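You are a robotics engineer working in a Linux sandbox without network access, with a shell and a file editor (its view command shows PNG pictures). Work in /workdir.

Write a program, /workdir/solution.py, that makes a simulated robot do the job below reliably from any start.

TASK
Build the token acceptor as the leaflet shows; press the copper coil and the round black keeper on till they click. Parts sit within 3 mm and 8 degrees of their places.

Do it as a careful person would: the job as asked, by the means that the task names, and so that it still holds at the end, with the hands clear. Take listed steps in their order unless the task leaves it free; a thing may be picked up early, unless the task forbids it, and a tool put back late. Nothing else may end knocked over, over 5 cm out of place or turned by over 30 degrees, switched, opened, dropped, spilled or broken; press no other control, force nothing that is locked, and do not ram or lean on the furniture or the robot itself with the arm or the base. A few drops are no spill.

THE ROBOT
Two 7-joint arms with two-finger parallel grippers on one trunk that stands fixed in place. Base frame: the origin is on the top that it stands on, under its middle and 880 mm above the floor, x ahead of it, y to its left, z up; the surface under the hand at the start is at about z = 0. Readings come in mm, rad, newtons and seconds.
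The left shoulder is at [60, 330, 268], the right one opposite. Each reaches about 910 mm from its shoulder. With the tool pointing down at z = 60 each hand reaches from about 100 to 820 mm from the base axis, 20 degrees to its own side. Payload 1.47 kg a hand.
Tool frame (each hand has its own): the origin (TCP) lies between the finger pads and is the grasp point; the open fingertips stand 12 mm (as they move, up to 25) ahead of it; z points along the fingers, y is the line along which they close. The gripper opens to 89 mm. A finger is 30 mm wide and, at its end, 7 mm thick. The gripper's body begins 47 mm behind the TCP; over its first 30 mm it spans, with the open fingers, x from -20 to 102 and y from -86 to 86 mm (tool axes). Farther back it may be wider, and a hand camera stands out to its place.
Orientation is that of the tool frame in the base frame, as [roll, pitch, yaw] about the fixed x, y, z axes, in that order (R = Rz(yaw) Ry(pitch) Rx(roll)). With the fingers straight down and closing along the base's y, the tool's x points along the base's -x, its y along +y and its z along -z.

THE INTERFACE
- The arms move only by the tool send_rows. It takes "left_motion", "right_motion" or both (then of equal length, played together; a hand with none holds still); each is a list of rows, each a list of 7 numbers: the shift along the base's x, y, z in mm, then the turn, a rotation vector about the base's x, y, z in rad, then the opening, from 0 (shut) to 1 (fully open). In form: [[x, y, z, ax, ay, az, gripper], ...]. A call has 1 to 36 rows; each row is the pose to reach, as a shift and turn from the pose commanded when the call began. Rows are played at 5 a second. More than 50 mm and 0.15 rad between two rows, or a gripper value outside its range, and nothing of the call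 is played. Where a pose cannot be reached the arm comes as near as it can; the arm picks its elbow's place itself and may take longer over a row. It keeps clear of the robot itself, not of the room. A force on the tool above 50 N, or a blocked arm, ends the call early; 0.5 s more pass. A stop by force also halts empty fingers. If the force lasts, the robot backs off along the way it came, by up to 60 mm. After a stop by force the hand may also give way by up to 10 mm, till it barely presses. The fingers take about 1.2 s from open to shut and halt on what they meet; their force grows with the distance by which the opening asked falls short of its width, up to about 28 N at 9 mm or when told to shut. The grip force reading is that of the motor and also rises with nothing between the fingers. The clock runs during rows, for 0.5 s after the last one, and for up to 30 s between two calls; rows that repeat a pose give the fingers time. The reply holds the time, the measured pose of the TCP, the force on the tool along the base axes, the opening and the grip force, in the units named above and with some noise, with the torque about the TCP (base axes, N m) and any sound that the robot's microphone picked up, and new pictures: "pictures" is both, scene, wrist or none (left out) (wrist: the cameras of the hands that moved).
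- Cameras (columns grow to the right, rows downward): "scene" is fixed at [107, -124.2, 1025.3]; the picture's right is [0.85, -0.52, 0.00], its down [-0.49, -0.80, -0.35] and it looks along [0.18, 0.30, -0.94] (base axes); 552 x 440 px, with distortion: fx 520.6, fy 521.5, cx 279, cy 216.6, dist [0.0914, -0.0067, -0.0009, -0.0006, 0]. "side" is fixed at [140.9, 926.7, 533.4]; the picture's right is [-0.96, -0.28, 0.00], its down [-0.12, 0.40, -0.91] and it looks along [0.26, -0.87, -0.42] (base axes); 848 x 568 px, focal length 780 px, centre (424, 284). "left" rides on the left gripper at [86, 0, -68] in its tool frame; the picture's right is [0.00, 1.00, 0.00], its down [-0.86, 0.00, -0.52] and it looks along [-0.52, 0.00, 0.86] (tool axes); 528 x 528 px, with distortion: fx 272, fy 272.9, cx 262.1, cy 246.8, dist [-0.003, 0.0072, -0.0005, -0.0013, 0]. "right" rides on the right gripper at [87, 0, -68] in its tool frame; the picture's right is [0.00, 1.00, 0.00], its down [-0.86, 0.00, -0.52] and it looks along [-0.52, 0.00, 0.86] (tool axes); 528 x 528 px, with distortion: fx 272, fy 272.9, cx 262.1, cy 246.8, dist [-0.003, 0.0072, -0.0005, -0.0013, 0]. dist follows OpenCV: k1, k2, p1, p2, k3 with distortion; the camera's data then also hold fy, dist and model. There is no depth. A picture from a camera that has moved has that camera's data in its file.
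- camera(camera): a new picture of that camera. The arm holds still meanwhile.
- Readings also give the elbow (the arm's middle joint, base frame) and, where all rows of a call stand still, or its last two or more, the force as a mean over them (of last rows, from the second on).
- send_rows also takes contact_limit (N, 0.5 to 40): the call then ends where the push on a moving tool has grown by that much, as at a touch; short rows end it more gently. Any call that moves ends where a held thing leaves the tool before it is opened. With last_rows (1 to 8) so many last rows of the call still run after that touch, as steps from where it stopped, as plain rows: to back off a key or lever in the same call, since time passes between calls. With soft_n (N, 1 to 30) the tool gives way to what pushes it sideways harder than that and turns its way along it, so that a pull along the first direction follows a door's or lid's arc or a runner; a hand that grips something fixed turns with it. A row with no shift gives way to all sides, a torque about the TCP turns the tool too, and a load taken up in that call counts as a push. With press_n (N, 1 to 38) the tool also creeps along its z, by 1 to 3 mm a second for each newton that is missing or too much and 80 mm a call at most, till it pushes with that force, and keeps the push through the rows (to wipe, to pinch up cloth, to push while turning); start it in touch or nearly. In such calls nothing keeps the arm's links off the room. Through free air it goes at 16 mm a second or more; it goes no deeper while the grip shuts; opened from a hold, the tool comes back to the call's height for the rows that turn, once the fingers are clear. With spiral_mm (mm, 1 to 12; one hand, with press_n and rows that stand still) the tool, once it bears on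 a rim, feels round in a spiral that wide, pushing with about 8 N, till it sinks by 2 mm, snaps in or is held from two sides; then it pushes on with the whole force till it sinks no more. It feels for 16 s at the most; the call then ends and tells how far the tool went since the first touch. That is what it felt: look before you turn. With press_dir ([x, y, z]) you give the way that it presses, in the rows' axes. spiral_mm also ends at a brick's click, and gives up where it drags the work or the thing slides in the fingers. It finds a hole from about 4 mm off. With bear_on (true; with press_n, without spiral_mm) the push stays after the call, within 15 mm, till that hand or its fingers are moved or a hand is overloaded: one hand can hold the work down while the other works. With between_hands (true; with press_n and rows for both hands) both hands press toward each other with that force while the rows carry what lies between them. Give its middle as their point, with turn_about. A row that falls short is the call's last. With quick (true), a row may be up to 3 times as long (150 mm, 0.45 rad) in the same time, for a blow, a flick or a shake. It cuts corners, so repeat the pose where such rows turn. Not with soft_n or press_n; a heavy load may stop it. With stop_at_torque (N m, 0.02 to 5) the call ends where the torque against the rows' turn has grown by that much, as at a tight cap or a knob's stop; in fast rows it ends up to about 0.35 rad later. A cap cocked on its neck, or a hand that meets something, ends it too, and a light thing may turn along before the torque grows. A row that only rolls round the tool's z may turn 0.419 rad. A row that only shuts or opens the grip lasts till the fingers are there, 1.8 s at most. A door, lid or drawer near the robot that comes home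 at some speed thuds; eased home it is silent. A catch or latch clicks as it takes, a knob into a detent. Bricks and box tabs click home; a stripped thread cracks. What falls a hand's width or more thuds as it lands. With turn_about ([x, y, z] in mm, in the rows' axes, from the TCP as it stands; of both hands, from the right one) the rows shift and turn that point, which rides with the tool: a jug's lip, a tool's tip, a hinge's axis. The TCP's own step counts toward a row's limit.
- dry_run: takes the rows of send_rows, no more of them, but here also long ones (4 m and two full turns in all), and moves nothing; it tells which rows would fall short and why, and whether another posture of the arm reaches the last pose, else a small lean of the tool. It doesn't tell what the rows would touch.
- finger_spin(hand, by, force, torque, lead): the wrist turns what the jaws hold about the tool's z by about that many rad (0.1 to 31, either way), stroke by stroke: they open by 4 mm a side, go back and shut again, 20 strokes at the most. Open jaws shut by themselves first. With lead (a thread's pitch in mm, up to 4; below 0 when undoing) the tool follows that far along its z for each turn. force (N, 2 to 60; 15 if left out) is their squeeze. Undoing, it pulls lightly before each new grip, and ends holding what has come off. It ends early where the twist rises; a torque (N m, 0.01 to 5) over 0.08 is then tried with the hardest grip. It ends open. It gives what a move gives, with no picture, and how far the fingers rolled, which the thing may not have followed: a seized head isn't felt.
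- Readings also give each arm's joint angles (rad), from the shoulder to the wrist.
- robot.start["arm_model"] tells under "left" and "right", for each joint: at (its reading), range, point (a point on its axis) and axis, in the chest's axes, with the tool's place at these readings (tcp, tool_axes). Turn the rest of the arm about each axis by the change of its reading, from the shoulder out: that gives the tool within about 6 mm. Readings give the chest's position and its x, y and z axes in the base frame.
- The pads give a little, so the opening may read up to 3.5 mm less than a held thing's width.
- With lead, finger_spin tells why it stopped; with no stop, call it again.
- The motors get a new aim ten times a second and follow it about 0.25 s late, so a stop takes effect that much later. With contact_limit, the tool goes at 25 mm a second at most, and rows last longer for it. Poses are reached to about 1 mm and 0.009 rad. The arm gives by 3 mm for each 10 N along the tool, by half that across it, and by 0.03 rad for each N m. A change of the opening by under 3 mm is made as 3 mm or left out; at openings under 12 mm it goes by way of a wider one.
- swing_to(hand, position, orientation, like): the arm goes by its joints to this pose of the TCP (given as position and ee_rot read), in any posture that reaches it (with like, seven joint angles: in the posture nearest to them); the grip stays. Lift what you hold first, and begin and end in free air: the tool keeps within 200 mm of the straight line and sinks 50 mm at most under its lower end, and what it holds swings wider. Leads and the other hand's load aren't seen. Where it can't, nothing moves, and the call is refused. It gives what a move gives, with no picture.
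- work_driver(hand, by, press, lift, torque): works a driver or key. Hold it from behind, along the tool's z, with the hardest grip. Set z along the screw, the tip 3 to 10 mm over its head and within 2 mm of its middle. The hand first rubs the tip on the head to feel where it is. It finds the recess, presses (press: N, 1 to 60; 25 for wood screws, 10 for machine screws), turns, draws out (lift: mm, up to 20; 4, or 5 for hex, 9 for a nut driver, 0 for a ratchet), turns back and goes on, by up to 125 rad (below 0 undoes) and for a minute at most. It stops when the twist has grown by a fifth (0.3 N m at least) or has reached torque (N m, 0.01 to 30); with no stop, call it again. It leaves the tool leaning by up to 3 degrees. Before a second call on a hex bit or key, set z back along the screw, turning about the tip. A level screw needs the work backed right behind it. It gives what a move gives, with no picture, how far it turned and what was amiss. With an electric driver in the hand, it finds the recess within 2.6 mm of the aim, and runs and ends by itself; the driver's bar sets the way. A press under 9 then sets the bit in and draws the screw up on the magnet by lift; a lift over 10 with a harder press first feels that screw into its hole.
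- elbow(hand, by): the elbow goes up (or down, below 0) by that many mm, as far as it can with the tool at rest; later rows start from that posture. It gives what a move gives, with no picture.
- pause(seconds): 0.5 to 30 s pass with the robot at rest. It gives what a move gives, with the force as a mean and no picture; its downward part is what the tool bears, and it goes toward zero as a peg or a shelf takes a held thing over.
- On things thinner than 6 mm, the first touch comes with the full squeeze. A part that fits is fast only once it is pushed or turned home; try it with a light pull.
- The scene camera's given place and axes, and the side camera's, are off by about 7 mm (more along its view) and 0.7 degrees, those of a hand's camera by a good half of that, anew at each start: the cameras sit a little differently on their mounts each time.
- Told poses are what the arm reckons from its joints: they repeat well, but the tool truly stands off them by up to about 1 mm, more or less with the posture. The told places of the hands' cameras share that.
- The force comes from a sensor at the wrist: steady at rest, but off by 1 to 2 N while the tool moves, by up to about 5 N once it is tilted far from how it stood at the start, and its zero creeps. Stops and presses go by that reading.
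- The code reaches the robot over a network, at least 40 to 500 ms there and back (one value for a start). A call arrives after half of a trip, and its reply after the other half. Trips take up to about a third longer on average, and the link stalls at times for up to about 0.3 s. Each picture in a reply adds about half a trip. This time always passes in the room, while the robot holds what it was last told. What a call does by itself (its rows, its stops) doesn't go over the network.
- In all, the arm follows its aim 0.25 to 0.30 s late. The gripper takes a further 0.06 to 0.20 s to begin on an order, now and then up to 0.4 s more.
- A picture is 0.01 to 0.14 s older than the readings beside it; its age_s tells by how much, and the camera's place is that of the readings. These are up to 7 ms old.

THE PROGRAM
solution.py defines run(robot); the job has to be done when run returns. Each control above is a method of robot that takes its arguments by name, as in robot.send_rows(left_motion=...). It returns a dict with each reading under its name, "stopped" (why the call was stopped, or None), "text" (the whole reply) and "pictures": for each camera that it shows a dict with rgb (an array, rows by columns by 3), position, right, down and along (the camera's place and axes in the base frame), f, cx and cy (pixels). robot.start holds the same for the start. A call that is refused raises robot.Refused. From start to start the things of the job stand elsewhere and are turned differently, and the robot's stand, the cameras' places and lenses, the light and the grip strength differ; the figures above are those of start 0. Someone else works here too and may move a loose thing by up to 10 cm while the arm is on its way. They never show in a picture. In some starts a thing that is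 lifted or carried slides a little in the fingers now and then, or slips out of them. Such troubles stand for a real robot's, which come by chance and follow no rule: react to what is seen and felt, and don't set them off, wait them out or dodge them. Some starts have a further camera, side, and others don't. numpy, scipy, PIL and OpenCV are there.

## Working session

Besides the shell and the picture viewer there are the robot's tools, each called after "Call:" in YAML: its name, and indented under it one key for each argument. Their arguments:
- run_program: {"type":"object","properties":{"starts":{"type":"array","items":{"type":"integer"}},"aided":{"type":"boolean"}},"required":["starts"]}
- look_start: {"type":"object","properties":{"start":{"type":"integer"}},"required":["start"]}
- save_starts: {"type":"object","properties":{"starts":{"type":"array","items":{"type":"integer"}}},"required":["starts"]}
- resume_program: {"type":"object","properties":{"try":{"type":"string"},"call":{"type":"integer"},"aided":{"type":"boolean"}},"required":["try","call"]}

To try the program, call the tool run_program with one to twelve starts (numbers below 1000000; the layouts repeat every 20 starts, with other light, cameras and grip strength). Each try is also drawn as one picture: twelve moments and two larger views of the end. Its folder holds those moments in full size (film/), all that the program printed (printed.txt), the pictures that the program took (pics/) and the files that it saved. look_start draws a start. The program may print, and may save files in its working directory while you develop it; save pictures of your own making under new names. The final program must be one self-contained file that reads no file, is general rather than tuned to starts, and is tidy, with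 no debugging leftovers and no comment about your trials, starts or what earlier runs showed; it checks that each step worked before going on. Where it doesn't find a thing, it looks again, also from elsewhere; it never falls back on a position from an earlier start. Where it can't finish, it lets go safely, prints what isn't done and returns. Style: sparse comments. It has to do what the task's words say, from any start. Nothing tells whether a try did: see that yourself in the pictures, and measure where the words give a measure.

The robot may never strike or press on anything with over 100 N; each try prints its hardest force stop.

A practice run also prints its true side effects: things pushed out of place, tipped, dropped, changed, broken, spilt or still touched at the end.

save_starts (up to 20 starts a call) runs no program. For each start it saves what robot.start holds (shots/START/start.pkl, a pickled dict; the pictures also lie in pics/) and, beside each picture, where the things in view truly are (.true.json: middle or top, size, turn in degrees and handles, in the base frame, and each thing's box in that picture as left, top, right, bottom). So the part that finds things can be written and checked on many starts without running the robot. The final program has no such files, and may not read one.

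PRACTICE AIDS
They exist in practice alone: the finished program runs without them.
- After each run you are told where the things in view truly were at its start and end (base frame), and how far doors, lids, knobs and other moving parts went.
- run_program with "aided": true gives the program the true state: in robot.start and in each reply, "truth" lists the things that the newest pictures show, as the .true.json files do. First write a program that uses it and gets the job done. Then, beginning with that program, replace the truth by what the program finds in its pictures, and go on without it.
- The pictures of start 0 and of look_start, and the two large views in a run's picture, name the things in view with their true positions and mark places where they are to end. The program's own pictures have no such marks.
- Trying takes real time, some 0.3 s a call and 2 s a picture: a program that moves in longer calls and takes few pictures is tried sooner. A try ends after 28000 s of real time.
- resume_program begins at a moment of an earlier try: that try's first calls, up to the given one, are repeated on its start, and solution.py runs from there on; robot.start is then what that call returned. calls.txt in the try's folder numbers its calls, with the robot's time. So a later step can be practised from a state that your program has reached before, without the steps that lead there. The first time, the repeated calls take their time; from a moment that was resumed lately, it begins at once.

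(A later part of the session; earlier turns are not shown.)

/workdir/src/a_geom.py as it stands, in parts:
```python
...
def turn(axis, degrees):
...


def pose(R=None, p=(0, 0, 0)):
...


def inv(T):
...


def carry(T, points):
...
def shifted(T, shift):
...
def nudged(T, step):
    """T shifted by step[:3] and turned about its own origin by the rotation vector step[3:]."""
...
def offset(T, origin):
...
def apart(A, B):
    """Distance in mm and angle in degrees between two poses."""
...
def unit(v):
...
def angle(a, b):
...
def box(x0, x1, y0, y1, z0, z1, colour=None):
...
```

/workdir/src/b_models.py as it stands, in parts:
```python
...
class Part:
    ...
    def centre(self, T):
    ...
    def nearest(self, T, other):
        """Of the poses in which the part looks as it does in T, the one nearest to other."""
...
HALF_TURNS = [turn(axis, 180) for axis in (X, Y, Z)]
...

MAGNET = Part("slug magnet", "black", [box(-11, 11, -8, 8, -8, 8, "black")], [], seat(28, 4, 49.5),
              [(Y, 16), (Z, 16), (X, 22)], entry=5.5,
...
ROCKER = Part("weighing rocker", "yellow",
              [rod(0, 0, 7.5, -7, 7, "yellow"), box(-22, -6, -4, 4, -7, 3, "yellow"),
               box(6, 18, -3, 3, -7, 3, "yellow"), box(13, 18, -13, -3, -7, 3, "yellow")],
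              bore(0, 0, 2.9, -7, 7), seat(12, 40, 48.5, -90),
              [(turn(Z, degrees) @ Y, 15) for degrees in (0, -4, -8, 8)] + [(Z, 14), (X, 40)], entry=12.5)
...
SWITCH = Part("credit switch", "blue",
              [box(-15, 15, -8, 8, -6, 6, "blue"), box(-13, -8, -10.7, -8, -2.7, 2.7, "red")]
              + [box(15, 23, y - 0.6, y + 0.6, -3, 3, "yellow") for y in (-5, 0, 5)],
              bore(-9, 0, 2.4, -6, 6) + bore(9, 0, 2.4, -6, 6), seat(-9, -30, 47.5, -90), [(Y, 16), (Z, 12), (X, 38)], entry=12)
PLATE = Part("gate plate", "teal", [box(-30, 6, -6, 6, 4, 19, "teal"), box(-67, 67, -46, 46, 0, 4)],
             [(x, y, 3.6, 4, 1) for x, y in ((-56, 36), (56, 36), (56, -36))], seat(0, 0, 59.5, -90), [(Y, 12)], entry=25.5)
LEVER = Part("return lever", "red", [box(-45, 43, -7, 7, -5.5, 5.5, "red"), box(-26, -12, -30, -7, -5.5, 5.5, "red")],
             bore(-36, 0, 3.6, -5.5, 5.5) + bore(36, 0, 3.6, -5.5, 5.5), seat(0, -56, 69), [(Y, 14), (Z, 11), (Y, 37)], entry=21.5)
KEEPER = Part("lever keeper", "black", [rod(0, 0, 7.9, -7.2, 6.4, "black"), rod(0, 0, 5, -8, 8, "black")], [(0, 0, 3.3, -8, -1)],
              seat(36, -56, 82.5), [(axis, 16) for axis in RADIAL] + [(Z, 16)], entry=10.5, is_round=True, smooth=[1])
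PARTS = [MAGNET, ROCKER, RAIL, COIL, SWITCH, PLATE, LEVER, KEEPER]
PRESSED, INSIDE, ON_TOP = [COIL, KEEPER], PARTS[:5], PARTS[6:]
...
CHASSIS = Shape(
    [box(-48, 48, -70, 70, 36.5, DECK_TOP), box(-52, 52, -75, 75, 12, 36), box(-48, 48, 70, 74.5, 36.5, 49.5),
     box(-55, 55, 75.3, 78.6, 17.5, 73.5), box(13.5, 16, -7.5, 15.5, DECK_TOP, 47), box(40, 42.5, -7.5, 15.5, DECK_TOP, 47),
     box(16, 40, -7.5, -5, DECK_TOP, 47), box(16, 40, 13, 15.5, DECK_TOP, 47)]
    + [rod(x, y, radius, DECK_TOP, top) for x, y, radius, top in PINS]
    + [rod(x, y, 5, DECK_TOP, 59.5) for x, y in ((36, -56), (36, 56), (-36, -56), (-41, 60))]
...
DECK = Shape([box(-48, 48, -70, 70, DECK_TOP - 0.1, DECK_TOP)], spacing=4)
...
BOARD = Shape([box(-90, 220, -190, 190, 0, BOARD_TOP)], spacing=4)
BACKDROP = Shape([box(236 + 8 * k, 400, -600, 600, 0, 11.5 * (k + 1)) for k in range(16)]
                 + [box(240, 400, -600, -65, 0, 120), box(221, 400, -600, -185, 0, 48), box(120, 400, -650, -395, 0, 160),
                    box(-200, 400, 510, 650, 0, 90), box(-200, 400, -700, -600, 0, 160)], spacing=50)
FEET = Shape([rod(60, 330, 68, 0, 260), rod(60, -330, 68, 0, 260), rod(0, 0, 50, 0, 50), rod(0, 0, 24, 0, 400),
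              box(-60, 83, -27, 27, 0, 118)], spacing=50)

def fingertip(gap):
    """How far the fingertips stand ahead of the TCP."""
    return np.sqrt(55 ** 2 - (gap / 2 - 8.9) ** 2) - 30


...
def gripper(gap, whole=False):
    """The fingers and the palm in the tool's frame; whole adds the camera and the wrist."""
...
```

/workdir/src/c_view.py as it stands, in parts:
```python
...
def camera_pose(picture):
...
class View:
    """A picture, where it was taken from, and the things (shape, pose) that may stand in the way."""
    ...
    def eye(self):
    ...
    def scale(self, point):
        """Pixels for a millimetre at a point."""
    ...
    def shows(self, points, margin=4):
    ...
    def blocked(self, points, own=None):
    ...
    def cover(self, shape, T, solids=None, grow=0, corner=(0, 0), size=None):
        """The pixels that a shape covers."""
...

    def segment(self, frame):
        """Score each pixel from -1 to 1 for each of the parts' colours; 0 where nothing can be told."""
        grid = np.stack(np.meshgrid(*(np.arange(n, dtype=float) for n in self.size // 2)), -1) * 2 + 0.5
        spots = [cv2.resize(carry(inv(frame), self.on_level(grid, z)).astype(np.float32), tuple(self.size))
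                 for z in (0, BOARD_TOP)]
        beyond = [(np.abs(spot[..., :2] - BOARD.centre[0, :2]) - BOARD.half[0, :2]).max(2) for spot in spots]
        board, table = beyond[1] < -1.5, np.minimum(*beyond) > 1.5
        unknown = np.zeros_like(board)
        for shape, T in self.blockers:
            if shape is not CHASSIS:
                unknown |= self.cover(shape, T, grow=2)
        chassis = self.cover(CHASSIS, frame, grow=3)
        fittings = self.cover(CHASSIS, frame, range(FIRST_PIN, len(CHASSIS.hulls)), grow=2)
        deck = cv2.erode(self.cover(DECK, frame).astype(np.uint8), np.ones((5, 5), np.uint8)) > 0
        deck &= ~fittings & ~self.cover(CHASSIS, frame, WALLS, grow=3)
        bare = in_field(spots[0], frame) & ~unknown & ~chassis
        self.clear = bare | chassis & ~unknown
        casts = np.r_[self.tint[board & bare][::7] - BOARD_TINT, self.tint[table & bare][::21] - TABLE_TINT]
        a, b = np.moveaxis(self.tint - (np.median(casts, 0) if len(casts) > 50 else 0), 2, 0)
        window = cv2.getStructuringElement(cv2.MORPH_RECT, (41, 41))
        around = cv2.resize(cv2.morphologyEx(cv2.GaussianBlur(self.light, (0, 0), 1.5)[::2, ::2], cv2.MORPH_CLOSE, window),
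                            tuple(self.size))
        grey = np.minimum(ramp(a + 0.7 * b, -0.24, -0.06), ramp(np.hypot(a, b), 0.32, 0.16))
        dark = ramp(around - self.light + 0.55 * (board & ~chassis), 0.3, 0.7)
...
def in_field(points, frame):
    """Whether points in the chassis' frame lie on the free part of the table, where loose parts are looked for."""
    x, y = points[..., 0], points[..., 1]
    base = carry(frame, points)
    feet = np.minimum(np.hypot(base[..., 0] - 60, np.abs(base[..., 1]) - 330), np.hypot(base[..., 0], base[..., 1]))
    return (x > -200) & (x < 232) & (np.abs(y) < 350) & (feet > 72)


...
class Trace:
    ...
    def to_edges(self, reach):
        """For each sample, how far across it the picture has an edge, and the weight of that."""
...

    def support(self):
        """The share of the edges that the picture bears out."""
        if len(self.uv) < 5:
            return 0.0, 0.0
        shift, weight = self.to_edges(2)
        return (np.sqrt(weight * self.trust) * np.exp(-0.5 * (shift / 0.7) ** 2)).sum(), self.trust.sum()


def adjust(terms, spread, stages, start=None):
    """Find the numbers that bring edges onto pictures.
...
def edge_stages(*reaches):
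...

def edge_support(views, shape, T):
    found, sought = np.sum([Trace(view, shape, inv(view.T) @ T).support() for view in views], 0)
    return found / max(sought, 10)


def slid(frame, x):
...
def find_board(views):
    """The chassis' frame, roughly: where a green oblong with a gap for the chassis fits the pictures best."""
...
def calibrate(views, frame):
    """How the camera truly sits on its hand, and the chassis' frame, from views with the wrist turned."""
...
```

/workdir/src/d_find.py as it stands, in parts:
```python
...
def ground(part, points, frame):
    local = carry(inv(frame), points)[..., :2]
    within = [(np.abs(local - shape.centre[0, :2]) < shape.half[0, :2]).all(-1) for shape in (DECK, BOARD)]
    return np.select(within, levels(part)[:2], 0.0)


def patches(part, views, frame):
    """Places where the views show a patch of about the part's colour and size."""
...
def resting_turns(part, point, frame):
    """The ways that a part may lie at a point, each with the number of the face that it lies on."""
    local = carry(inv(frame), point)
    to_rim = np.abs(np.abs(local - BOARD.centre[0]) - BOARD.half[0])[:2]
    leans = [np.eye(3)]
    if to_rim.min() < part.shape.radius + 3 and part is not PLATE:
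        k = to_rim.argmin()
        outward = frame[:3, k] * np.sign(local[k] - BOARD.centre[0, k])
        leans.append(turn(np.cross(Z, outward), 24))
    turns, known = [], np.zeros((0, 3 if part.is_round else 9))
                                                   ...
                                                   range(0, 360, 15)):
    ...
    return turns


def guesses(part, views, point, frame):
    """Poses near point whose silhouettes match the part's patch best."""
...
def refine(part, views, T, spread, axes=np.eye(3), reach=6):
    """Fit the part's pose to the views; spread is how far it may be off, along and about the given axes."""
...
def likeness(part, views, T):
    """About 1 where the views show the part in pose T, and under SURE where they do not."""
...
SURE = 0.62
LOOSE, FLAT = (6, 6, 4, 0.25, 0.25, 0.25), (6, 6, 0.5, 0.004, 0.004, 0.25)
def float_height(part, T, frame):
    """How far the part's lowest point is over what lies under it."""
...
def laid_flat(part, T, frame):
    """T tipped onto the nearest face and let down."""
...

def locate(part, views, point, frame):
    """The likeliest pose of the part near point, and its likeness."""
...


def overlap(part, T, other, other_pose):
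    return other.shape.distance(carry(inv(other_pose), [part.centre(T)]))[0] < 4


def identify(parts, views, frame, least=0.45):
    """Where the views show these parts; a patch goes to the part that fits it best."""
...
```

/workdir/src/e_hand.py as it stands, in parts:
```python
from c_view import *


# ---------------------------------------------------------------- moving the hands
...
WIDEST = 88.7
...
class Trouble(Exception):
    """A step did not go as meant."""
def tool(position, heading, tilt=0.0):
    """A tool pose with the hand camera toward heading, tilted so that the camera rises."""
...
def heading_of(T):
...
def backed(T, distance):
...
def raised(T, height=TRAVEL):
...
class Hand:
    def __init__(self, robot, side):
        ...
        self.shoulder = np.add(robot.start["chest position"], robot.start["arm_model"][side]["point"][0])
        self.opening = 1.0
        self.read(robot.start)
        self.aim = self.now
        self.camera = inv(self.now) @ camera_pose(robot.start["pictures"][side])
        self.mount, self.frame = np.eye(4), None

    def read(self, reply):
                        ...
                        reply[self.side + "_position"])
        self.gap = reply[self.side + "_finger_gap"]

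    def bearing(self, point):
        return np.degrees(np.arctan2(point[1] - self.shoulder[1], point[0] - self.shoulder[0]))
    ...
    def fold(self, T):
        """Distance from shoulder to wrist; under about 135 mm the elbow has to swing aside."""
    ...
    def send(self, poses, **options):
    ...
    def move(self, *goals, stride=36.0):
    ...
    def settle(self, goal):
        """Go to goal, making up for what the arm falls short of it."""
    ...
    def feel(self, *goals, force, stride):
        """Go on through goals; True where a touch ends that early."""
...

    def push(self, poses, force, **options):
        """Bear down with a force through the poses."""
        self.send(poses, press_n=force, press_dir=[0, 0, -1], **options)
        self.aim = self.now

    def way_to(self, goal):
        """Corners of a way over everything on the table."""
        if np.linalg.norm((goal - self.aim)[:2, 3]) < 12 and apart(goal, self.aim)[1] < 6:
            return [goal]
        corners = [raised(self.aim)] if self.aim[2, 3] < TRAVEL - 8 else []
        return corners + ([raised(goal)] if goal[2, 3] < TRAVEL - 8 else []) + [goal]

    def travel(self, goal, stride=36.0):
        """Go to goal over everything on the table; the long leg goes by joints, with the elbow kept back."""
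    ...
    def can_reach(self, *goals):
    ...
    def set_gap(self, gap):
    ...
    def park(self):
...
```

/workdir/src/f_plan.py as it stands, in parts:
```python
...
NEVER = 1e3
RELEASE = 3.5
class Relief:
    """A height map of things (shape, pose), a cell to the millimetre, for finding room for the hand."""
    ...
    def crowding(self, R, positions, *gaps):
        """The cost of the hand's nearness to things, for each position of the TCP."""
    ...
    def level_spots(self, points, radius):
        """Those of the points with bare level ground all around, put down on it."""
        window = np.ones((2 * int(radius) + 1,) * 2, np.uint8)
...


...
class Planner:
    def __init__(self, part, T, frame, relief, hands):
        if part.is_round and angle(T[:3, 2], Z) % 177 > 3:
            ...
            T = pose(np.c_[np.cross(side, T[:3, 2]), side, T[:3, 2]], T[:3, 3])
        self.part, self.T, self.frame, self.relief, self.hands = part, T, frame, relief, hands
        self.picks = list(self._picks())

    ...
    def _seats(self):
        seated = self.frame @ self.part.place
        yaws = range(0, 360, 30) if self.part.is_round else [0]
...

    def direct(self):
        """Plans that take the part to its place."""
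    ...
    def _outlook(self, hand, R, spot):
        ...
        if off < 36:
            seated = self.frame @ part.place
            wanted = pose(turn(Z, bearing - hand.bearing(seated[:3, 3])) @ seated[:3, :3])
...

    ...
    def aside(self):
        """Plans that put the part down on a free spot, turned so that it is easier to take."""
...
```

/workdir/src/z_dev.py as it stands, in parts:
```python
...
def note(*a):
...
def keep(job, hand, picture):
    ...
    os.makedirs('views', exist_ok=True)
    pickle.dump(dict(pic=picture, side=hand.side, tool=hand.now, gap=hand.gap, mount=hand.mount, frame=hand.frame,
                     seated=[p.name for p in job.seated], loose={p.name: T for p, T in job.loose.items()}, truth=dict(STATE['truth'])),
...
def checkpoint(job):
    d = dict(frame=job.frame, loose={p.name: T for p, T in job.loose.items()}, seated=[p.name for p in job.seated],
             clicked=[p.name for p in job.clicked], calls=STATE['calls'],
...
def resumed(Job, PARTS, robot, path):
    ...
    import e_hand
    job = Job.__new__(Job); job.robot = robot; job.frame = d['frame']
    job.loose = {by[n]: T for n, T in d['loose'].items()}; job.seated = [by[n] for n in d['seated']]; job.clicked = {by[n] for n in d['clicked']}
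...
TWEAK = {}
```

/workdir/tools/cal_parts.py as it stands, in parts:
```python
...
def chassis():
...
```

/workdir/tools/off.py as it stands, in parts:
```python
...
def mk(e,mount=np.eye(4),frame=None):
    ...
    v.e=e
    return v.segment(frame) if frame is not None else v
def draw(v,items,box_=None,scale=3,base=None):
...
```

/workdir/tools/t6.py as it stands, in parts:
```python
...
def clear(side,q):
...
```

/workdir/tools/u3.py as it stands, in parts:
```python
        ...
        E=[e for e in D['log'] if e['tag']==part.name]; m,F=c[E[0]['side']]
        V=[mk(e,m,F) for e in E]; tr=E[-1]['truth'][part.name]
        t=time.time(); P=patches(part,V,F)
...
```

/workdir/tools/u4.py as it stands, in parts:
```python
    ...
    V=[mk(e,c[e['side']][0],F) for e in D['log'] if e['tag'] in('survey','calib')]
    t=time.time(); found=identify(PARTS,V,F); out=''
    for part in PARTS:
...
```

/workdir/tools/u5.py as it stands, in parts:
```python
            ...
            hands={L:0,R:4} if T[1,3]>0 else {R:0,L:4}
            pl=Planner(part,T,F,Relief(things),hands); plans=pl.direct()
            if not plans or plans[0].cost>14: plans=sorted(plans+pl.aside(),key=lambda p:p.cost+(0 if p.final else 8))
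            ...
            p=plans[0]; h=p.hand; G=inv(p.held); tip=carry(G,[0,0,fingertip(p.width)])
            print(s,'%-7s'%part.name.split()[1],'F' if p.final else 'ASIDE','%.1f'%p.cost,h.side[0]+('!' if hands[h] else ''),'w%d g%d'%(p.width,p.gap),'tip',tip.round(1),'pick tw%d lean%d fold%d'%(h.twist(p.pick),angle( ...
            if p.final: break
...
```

```bash
cd /workdir && export OMP_NUM_THREADS=1 OPENBLAS_NUM_THREADS=1 && cat > tools/ed.py <<'E'
def sub(p,*pairs):
    s=open(p).read()
    for a,b in pairs:
        assert s.count(a)>=1,(p,a); s=s.replace(a,b)
    open(p,'w').write(s)
def between(p,a,b,new):
    s=open(p).read(); i=s.index(a); j=s.index(b,i) if b else len(s); open(p,'w').write(s[:i]+new+s[j:])
E
python - <<'E'
import sys; sys.path.insert(0,'tools')
from ed import *
import re
sub('src/b_models.py',('[box(-11, 11, -8, 8, -8, 8, "black")]','[box(-10.75, 10.75, -7.75, 7.75, -7.75, 7.75, "black")]'),
 ('def fingertip(gap):','''class Bench:
    """The frames of the work board and of the chassis, which may slide on it."""

    def __init__(self, frame):
        self.board = self.chassis = frame

    def seat(self, part):
        return self.chassis @ part.place


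def fingertip(gap):'''))
sub('src/c_view.py',('def segment(self, frame):','def segment(self, bench):'),
 ('cv2.resize(carry(inv(frame), self.on_level','cv2.resize(carry(inv(bench.board), self.on_level'),
 ('self.cover(CHASSIS, frame,','self.cover(CHASSIS, bench.chassis,'),('self.cover(DECK, frame)','self.cover(DECK, bench.chassis)'),
 ('in_field(spots[0], frame)','in_field(spots[0], bench.board)'),("points in the chassis' frame lie on the free","points in the board's frame lie on the free"),
 ('''    def support(self):
        """The share of the edges that the picture bears out."""
        if len(self.uv) < 5:
            return 0.0, 0.0
        shift, weight = self.to_edges(2)
        return (np.sqrt(weight * self.trust) * np.exp(-0.5 * (shift / 0.7) ** 2)).sum(), self.trust.sum()
''','''    def support(self, slack, inner):
        """How much edge the picture bears out, and how much is sought; inner weighs the edges off the silhouette."""
        if len(self.uv) < 5:
            return 0.0, 0.0
        shift, weight = self.to_edges(2)
        share = np.where(self.turning, 1, inner)
        return share @ (np.sqrt(weight * self.trust) * np.exp(-0.5 * (shift / slack) ** 2)), share @ self.trust
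'''),
 ('def edge_support(views, shape, T):','def edge_support(views, shape, T, slack=0.7, inner=1.0):'),('.support() for','.support(slack, inner) for'))
open('src/c_view.py','a').write('''

def sighted(view, frame):
    """The chassis' frame as this view shows it; the arm stands off its reckoning differently in each posture."""
    back = inv(view.T)
    x = adjust([(view, CHASSIS, lambda x: back @ slid(frame, x))], (5, 5, 0.05), edge_stages(12, 9, 6, 4))
    found = []
    for start, doubt in ((frame, 0), (slid(frame, x), 0.03)):
        T = nudged(start, adjust([(view, CHASSIS, lambda x: back @ nudged(start, x))],
                                 (1, 1, 0.3, 0.002, 0.002, 0.006), edge_stages(4, 3, 2, 2)))
        found.append((edge_support([view], CHASSIS, T) - doubt, T))
    return max(found, key=lambda pair: pair[0])
''')
s=open('src/d_find.py').read()
s=s.replace('''    local = carry(inv(frame), points)[..., :2]
    within = [(np.abs(local - shape.centre[0, :2]) < shape.half[0, :2]).all(-1) for shape in (DECK, BOARD)]
''','''    within = [(np.abs(carry(inv(T), points) - shape.centre[0]) < shape.half[0])[..., :2].all(-1)
              for shape, T in ((DECK, bench.chassis), (BOARD, bench.board))]
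''').replace('local = carry(inv(frame), point)','local = carry(inv(bench.board), point)').replace('outward = frame[:3, k]','outward = bench.board[:3, k]')
s=re.sub(r'\bframe\b','bench',s)
open('src/d_find.py','w').write(s)
between('src/d_find.py','def locate(','def overlap(','''def locate(part, views, point, bench):
    """The likeliest pose of the part near point, and its likeness."""
    views = [view for view in views
             if view.shows(point, 10) and not view.blocked(point + 14 * unit(view.eye - point)[None])[0]]
    views = sorted(views, key=lambda view: -view.scale(point))[:3]

    def fits(guess):
        loose = refine(part, views, guess, LOOSE)
        flat = refine(part, views, laid_flat(part, guess if part is PLATE else loose, bench), FLAT)
        return [(likeness(part, views, T) - doubt - 0.03 * np.clip(abs(float_height(part, T, bench)) - 2, 0, 4), T)
                for T, doubt in ((loose, 0.05), (flat, 0.0))]

    if not views:
        return 0.0, None
    found = [fit for guess in guesses(part, views, point, bench) for fit in fits(guess)]
    score, T = max(found, key=lambda pair: pair[0])
    if score > 0.5 and part in (ROCKER, SWITCH, PLATE, KEEPER):
        for R in HALF_TURNS[2:] if part is PLATE else HALF_TURNS[:1]:
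            found += fits(T @ pose(R, part.middle - R @ part.middle))
    return max(found, key=lambda pair: pair[0])


''')
open('src/d_find.py','a').write('''

def pose_in_hand(part, view, at, held):
    """The part's pose in the tool, which is at at; held is how it was taken, but it may have slid and tipped since."""
    def fitted(start, spread):
        T = refine(part, [view], at @ start, spread, at[:3, :3], 0)
        return edge_support([view], part.shape, T, 1.1, 0.5), inv(at) @ T

    found = [fitted(held, (0.15, 0.3, 1.0, 0.01, 0.012, 0.02))]
    note("in hand", found[0][0], offset(found[0][1], held))  # DEV
    if found[0][0] < 0.72:
        pivot = pose(p=part.centre(held) * [0, 1, 1])
        for slide, degrees in itertools.product((-2.5, 0, 2.5, 5, 7.5, 10), (0, -7, 7, -15, 15, -25, 25)):
            start = shifted(pivot @ pose(turn(Y, degrees)) @ inv(pivot) @ held, -slide * at[2, :3])
            score, T = fitted(start, (0.5, 0.3, 1.5, 0.01, 0.04, 0.02))
            found.append((score - 0.1 - 0.004 * apart(T, held)[1], T))
        note("slid?", max(f[0] for f in found[1:]), offset(max(found[1:], key=lambda f: f[0])[1], held))  # DEV
    return max(found, key=lambda pair: pair[0])[1]
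''')
sub('src/d_find.py',('from c_view import *\n','from c_view import *\nfrom z_dev import note  # DEV\n'))
sub('src/f_plan.py',('def __init__(self, part, T, frame, relief, hands):','def __init__(self, part, T, bench, relief, hands):'),
 ('self.frame, self.relief, self.hands = part, T, frame,','self.bench, self.relief, self.hands = part, T, bench,'),
 ('self.frame @ self.part.place','self.bench.seat(self.part)'),('self.frame @ part.place','self.bench.seat(part)'),('self.frame','self.bench.board'))
sub('src/e_hand.py',('self.mount, self.frame = np.eye(4), None','self.mount, self.heard = np.eye(4), ""'),
 ('''        self.opening = 1.0
        self.read(robot.start)''','''        self.opening, self.mount, self.heard = 1.0, np.eye(4), ""
        self.read(robot.start)'''),('''        self.mount, self.heard = np.eye(4), ""\n''',''),
 ('''        self.gap = reply[self.side + "_finger_gap"]
''','''        self.gap = reply[self.side + "_finger_gap"]
        self.heard += "".join(line for line in reply["text"].splitlines() if line.startswith("heard"))
'''))
between('src/e_hand.py','    def push(','    def way_to(','''    def push(self, poses, force, **options):
        """Bear down with a force through the poses, a little toward the arm's foot, since the arm gives outward."""
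        inward = unit((self.shoulder - self.aim[:3, 3]) * [1, 1, 0])
        self.send(poses, press_n=force, press_dir=unit(0.18 * inward - Z).tolist(), **options)

    def ease(self, distance):
        """Come up from a push and take up the measured pose again."""
        self.send([shifted(self.aim, share * distance * Z) for share in (0.3, 0.7, 1, 1)])
        self.aim = self.now

''')
sub('tools/off.py',('return v.segment(frame)','return v.segment(Bench(frame))'))
sub('tools/u3.py',('V=[mk(e,m,F) for e in E];','V=[mk(e,m,F) for e in E]; F=Bench(F);'))
sub('tools/u4.py',('identify(PARTS,V,F)','identify(PARTS,V,Bench(F))'))
sub('tools/u5.py',('Planner(part,T,F,','Planner(part,T,Bench(F),'),('p.held,F)','p.held,Bench(F))'))
E
cat > src/g_job.py <<'E'
from f_plan import *
from z_dev import note, keep, checkpoint, TWEAK  # DEV


# ---------------------------------------------------------------- the job

CARRY = 135.0
HOPS = [(0, 0), (0, 0), (0.8, 0), (-0.8, 0), (0, 0.7), (0, -0.7), (0.7, 0.6), (-0.7, -0.6), (0.7, -0.6), (-0.7, 0.6),
        (1.6, 0), (-1.6, 0)]


class Job:
    def __init__(self, robot):
        self.robot = robot
        self.hands = [Hand(robot, "left"), Hand(robot, "right")]
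        self.bench = None
        self.loose, self.seated, self.clicked = {}, [], set()

    def use(self, hand):
        for other in self.hands:
            if other is not hand and not other.parked:
                other.park()
        return hand

    def nearer_first(self, point):
        return self.hands if point[1] > 0 else self.hands[::-1]

    def relief(self, but):
        bench = self.bench
        return Relief([(BOARD, bench.board), (BACKDROP, bench.board), (CHASSIS, bench.chassis), (FEET, np.eye(4))]
                      + [(part.shape, bench.seat(part)) for part in self.seated if part is not but]
                      + [(part.shape, T) for part, T in self.loose.items() if part is not but])

    # ---- looking

    def look(self, hand, goal=None, margin=0):
        if goal is not None:
            self.use(hand).travel(goal)
        picture = self.robot.camera(camera=hand.side)["pictures"][hand.side]
        hand.now = camera_pose(picture) @ inv(hand.camera)
        keep(self, hand, picture)  # DEV
        return View(picture, hand.mount, [(gripper(round(max(hand.gap - margin, 0))), hand.now)])

    def furnished(self, view, but=None):
        """The view, told of what stands in it; the gate plate is clear and dims what is under it."""
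        shown = [part for part in self.seated if part in (ON_TOP if PLATE in self.seated else INSIDE) and part is not but]
        view.blockers = view.blockers[:1] + [(CHASSIS, self.bench.chassis)] + [(part.shape, self.bench.seat(part)) for part in shown]
        return view

    def scan(self, hand, goal=None):
        return self.furnished(self.look(hand, goal)).segment(self.bench)

    def follow_chassis(self, view):
        score, frame = sighted(view, self.bench.chassis)
        note("frame", score, offset(frame, self.bench.chassis))  # DEV
        if score < 0.3:
            return self.bench.chassis
        self.bench.chassis = slid(self.bench.chassis, offset(frame, self.bench.chassis)[[0, 1, 5]])
        return frame

    def stations(self, hand, shift=(0, 0), twist=0):
        return [tool(carry(self.bench.board, [x + shift[0], (140 + shift[1]) * hand.sign, z]), twist * hand.sign)
                for x, z in ((120, 165), (-27, 200))]

    def survey(self):
        """Find the chassis, how each camera sits on its hand, and the parts."""
        self.bench, views = Bench(find_board([View(self.robot.start["pictures"]["scene"])])), []
        for hand in self.hands:
            hand.move(pose(hand.aim[:3, :3], [min(hand.aim[0, 3], 285), hand.aim[1, 3], 205]))
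            hand.park()
        for hand in self.hands:
            for twists in ((80, 0, -80), (55, -25, -100), (100, 25, -55)):
                goals = [hand.over(self.bench.chassis[:3, 3] + 143 * Z, twist * hand.sign) for twist in twists]
                seen = [self.look(hand, goal) for goal in self.stations(hand) + goals]
                mount, frame = calibrate(seen[1:], find_board(seen))
                for view in seen:
                    view.T = view.told @ mount
                note("calib", hand.side, frame[:3, 3], edge_support(seen[2:], CHASSIS, frame))  # DEV
                if edge_support(seen[2:], CHASSIS, frame) > 0.45:
                    break
            else:
                raise Trouble("the chassis was not found")
            hand.mount, self.bench = mount, Bench(frame)
            views += [self.furnished(view).segment(self.bench) for view in seen]
        self.loose = identify(PARTS, views, self.bench)
        note("survey", [part.name for part in PARTS if part not in self.loose])  # DEV

    def search(self, part):
        """Look over the table again, from other places each time, till the part shows."""
        last = self.loose.pop(part, self.bench.chassis)[:3, 3]
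        for shift, twist in (((0, 0), 0), ((-20, 70), 50), ((0, -60), -50)):
            views = []
            for hand in self.nearer_first(last):
                goals = self.stations(hand, shift, twist) + [hand.over(self.bench.chassis[:3, 3] + 160 * Z, twist + 30)]
                views += [self.scan(hand, goal) for goal in goals]
                self.loose.update(identify([other for other in PARTS if other not in self.seated], views, self.bench))
                note("search", part.name, hand.side, part in self.loose and self.loose[part][:3, 3])  # DEV
                if part in self.loose:
                    return
        raise Trouble(f"the {part.name} was not found")

    def inspect(self, part):
        """Measure how the part lies, from close by; False if it is not where it was."""
        point = part.centre(self.loose[part])
        hand, views = self.nearer_first(point)[0], []
        for twists in ((45, -45), (-100,), (0,), (100,)):
            for twist in twists:
                goals = [backed(hand.over(point, twist, tilt), 125 if part is PLATE else 108) for tilt in (0, -12, -24, -32)]
                views.insert(0, self.scan(hand, next((T for T in goals if hand.fold(T) > 145), goals[-1])))
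                spots = [spot for spot in patches(part, views[:2], self.bench) if np.linalg.norm((spot - point)[:2]) < 25]
            if not spots:
                note("inspect", part.name, "gone")  # DEV
                return False
            score, T = locate(part, views[:2], min(spots, key=lambda spot: np.linalg.norm(spot - point)), self.bench)
            note("inspect", part.name, score, T if T is None else (T[:3, 3], T[2, :3]))  # DEV
            if score > SURE - 0.03 * (len(views) - 2):
                self.loose[part] = T
                return True
        return False

    def in_place(self, part, T, slack):
        distance, degrees = apart(part.nearest(T, self.bench.seat(part)), self.bench.seat(part))
        return distance < slack and degrees < 5.5

    def is_seated(self, hand, part):
        """Whether the part is in its place, seen from where the hand is and, in doubt, from two more sides."""
        views = []
        for twist in (None, 60, -60):
            goal = None if twist is None else backed(hand.over(part.centre(self.bench.seat(part)), twist), 90)
            views.append(self.furnished(self.look(hand, goal), part))
            self.follow_chassis(views[-1])
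            self.furnished(views[-1], part).segment(self.bench)
            T = refine(part, views, self.bench.seat(part), (2, 2, 0.05 if twist is None else 3, 0.05, 0.05, 0.1), reach=4)
            note("seated", part.name, likeness(part, views, T), offset(T, self.bench.seat(part)))  # DEV
            if likeness(part, views, T) > 0.55 and self.in_place(part, T, 1.5 if twist is None else 2.2):
                return True
        return False

    # ---- taking a part

    def choose(self, part, failures, detours):
        T = self.loose[part]
        near, far = self.nearer_first(T[:3, 3])
        planner = Planner(part, T, self.bench, self.relief(part), {near: 0, far: 4})
        plans = planner.direct()
        if len(plans) <= failures or plans[failures].cost > 14:
            plans = sorted(plans + planner.aside(), key=lambda plan: plan.cost + (0 if plan.final else 8 + 6 * detours))
        for plan in (plans[failures:] + plans[:failures])[:12]:
            hand = self.use(plan.hand)
            if hand.can_reach(raised(backed(plan.pick, 50)), plan.pick, raised(plan.pick), raised(plan.release), plan.release):
                note("plan", part.name, plan.final, plan.cost, hand.side, plan.width, plan.gap, hand.twist(plan.pick), angle(plan.pick[:3, 2], -Z), hand.twist(plan.release), angle(plan.release[:3, 2], -Z), part.centre(plan.held))  # DEV
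                return plan
            note("unreachable", plan.cost, plan.hand.side)  # DEV
        raise Trouble(f"no way was found to take the {part.name}")

    def take(self, part, plan):
        """Grip the part and return its pose in the tool."""
        hand = plan.hand
        hand.opening = plan.gap / WIDEST
        hand.travel(backed(plan.pick, 50))
        if abs(hand.gap - plan.gap) > 2:
            hand.set_gap(plan.gap)
        view = self.scan(hand)
        T = refine(part, [view], self.loose[part], (1.5, 1.5, 0.1, 0.005, 0.005, 0.02), reach=4)
        note("pregrasp", likeness(part, [view], T), offset(T, self.loose[part]))  # DEV
        if likeness(part, [view], T) < 0.4:
            raise Trouble(f"the {part.name} is not where it was")
        self.loose[part] = T
        plan.pick = T @ inv(plan.held)
        if hand.feel(backed(plan.pick, 28), plan.pick, force=6, stride=4.5) and apart(hand.now, plan.pick)[0] > 2.5:
            raise Trouble(f"a finger met something at the {part.name}")
        held = inv(hand.now) @ T
        held[1, 3] = plan.held[1, 3]
        note("at pick", offset(hand.now, plan.pick), hand.reply["stopped"])  # DEV
        hand.set_gap(0)
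        note("grip", hand.gap, plan.width)  # DEV
        if not -3.8 < hand.gap - plan.width < 1.5:
            hand.set_gap(plan.gap)
            raise Trouble(f"the {part.name} is not in the fingers as meant")
        hand.heard = ""
        hand.held = part.name, held  # DEV
        return held

    def bring(self, part, plan, *goals):
        hand = plan.hand
        hand.move(*goals)
        if hand.gap < plan.width - 3.8:
            raise Trouble(f"the {part.name} has slipped out")

    # ---- putting it down

    def put_down(self, part, plan, release, held):
        hand = plan.hand
        self.bring(part, plan, raised(hand.aim, CARRY), raised(release, CARRY), shifted(release, 14 * Z))
        hand.feel(release, force=5, stride=2.5)
        note("put down", offset(hand.now, release), hand.reply["stopped"])  # DEV
        self.loose[part] = laid_flat(part, hand.now @ held, self.bench)
        hand.set_gap(plan.gap if release is plan.pick else plan.width + 14)
        hand.move(raised(hand.aim, CARRY))

    def line_up(self, part, plan, goal, held, *way):
        """Hold the part over its place; return the chassis' frame and the part's pose in the tool."""
        hand, frame, seen = plan.hand, self.bench.chassis, held
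        for height in (part.entry + 12, part.entry + 8, part.entry + 8):
            self.bring(part, plan, *way, frame @ shifted(goal, height * Z) @ inv(seen))
            view, before, way = self.furnished(self.look(hand, margin=2)), seen, ()
            seen = pose_in_hand(part, view, hand.now, held)
            view.blockers += [(part.shape, hand.now @ seen)] * (part is not PLATE)
            frame = self.follow_chassis(view)
            if apart(seen, before)[0] < 2 and apart(seen, before)[1] < 2.5:
                break
            release = frame @ goal @ inv(seen)
            if (angle(release[:3, 2], -Z) > 32
                    or self.relief(part).crowding(release[:3, :3], release[None, :3, 3] + Z, plan.width)[0] >= NEVER):
                raise Trouble(f"the {part.name} has slid too far in the fingers")
            held = seen
        return frame, seen

    def put_in(self, part, plan, held):
        hand = plan.hand
        goal = part.nearest(part.place, inv(self.bench.chassis) @ plan.release @ plan.held)
        way = shifted(hand.aim, 12 * Z), raised(hand.aim, CARRY), raised(plan.release, CARRY)
        engaged = max(part.entry - 3.5, 2.8)

        def to_go():
            return (inv(frame) @ hand.now @ held)[2, 3] - goal[2, 3]

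        for attempt, (forward, sideways) in enumerate(HOPS + [(1.6 * x, 2 * y) for x, y in HOPS]):
            if attempt % 6 == 0:
                frame, held = self.line_up(part, plan, goal, held, *way)
                frame = nudged(frame, TWEAK.get(part.name, np.zeros(6)))  # DEV
                way = ()
            home = frame @ goal @ inv(held)
            home = shifted(home, (home[:3, :2] @ [forward, sideways]) * [1, 1, 0])
            over = shifted(home, (part.entry + 1.5) * Z)
            if attempt % 6 == 0:
                hand.settle(over)
                hand.feel(shifted(hand.aim, -(to_go() + 1.5) * Z), force=4, stride=1.2)
            else:
                hand.feel(shifted(hand.aim, 2 * Z), over, shifted(home, -1.5 * Z), force=4, stride=1.2)
            note("down", attempt, offset(inv(frame) @ hand.now @ held, goal), bool(hand.reply["stopped"]))  # DEV
            if hand.gap < plan.width - 3.8:
                raise Trouble(f"the {part.name} has slipped out")
            if to_go() < engaged:
                break
        else:
            raise Trouble(f"the {part.name} does not go into its place")
        pivot, home = frame @ (KEEPER.place if part in (PLATE, LEVER) else part.place), hand.aim
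        for degrees in (0, 0.7, -0.7, 1.5, -1.5, 2.5, -2.5):
            if to_go() < 2.5 or part in PRESSED:
                break
            turned = pivot @ pose(turn(Z, degrees)) @ inv(pivot) @ home
            hand.feel(shifted(hand.aim, 1.5 * Z), shifted(turned, 1.5 * Z), shifted(turned, -(to_go() + 1.5) * Z), force=6, stride=1.2)
            note("wiggle", degrees, offset(inv(frame) @ hand.now @ held, goal), bool(hand.reply["stopped"]))  # DEV
        self.loose[part] = frame @ goal
        hand.set_gap(plan.width + RELEASE)
        hand.move(shifted(hand.aim, 45 * Z))

    def press(self, hand, part):
        """Push the part home with shut fingertips, harder each time, till it clicks."""
        top = carry(self.bench.seat(part), part.shape.corners[:, 2].max() * Z)
        goal = tool(top + fingertip(0) * Z, heading_of(hand.aim))
        for forces in ((16, 27, 38), (38,), (38,)):
            if "snap" in hand.heard or "click" in hand.heard:
                return self.clicked.add(part)
            hand.opening = 0.0
            hand.move(shifted(goal, 30 * Z), *[shifted(goal, 12 * Z)] * 3)
            hand.feel(shifted(goal, -3 * Z), force=4, stride=2)
            note("touch", offset(hand.now, goal))  # DEV
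            for force in forces:
                hand.push([hand.aim] * 6, force)
                note("press", force, offset(hand.now, goal), hand.reply[hand.side + "_ft_force"], hand.heard)  # DEV
                if "snap" in hand.heard or "click" in hand.heard:
                    break
            else:
                hand.feel(shifted(hand.aim, -2 * Z), force=5, stride=0.5)
            hand.ease(30)
        raise Trouble(f"the {part.name} does not click")

    def fit(self, part):
        failures = detours = 0
        for _ in range(10):
            plan = held = None
            try:
                if part not in self.loose or not self.inspect(part):
                    self.search(part)
                    continue
                hand = self.nearer_first(self.loose[part][:3, 3])[0]
                if not self.in_place(part, self.loose[part], 2):
                    plan = self.choose(part, failures, detours)
                    hand, held = plan.hand, self.take(part, plan)
                    if not plan.final:
                        self.put_down(part, plan, plan.release, held)
                        detours += 1
                        continue
                    failures += 1
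                    self.put_in(part, plan, held)
                    if not self.is_seated(hand, part):
                        continue
                if part in PRESSED:
                    self.press(hand, part)
                del self.loose[part]
                return self.seated.append(part)
            except Trouble as trouble:
                note("TROUBLE", trouble)  # DEV
                self.recover(part, plan, held)
        raise Trouble(f"the {part.name} could not be fitted")

    def recover(self, part, plan, held):
        """Put back what is still held, and lift the hands clear."""
        if held is not None and plan.hand.opening == 0 and plan.hand.gap > 4:
            self.put_down(part, plan, plan.pick, held)
        for hand in self.hands:
            if not hand.parked and hand.aim[2, 3] < CARRY - 5:
                hand.move(backed(hand.aim, 20), raised(backed(hand.aim, 20), CARRY))

    def work(self):
        if self.bench is None:
            self.survey()
        for part in PARTS:
            checkpoint(self)  # DEV
            if part not in self.seated:
                self.fit(part)
        for hand in self.hands:
            hand.park()


def run(robot):
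    job = Job(robot)
    try:
        job.work()
    except Trouble as trouble:
        print("Not done:", trouble)
E
python - <<'E'
import sys; sys.path.insert(0,'tools')
from ed import *
sub('src/z_dev.py',("frame=hand.frame,","board=job.bench.board, chassis=job.bench.chassis, held=getattr(hand,'held',None) if hand.opening==0 else None,"),
 ("frame=job.frame,","board=job.bench.board, chassis=job.bench.chassis,"),("job.frame = d['frame']","job.bench = e_hand.Bench(d['board']); job.bench.chassis = d['chassis']"))
E
python tools/u3.py all 12 3 | cut -c1-120; python -c "
import sys; sys.path.insert(0,'src'); import g_job"; python tools/dev.py
```

```text
12 slug magnet      2 0.93 e0.91 [0.84 0.   0.  ] d [-0.2 -0.4  0.1] tilt 0.0/90 rest 0.4 0.4s
12 weighing rocker  1 1.01 e0.85 [0.93 0.   1.  ] d [-0.   0.1 -0. ] tilt 0.0/0 rest -0.0 0.9s
12 token rail       1 1.03 e0.92 [0.88 0.   1.  ] d [ 0.1  0.1 -0.1] tilt 0.1/0 rest -0.1 0.5s
12 lockout coil     2 0.77 e0.77 [0.42 0.4  1.  ] d [ 0.1  0.7 -0.9] tilt 0.0/0 rest -0.4 0.6s
12 credit switch    1 1.00 e0.86 [0.86 0.21 1.  ] d [0.6 0.1 0.5] tilt 0.0/0 rest 0.5 1.5s
12 gate plate       1 0.79 e0.71 [0.81 0.   0.  ] d [0.2 0.1 0.1] tilt 0.1/0 rest 0.5 1.9s
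12 return lever     1 0.96 e0.86 [0.82 0.   1.  ] d [ 0.   0.7 -0.6] tilt 0.1/0 rest -0.1 1.3s
12 lever keeper     4 0.86 e0.92 [0.68 0.   0.  ] d [0.3 0.2 0.1] tilt 0.0/0 rest 0.1 0.4s
3 slug magnet      2 0.84 e0.87 [0.72 0.   0.  ] d [-0.1  0.8  0. ] tilt 0.0/0 rest 0.3 0.3s
3 weighing rocker  2 0.93 e0.75 [0.89 0.   1.  ] d [-0.   0.6  0.3] tilt 0.0/0 rest 0.3 1.1s
3 token rail       1 0.81 e0.67 [0.72 0.   1.  ] d [-0.3  0.7  0.3] tilt 0.1/0 rest 0.3 0.4s
3 lockout coil     2 0.94 e0.86 [0.6 0.9 1. ] d [-0.2  0.2 -0.9] tilt 0.0/0 rest -0.4 0.6s
3 credit switch    1 0.88 e0.75 [ 0.93 -0.22  1.  ] d [0.  0.3 0.5] tilt 23.7/24 rest 0.6 1.1s
3 gate plate       1 0.76 e0.62 [0.86 0.   0.  ] d [-0.3  0.7 -0.1] tilt 0.1/0 rest 0.3 1.9s
3 return lever     1 0.93 e0.74 [0.9 0.  1. ] d [-0.1  0.7 -0.6] tilt 0.1/0 rest -0.1 1.3s
3 lever keeper     5 0.83 e0.87 [0.68 0.   0.  ] d [0.  0.6 0.2] tilt 0.0/0 rest 0.2 0.5s
```

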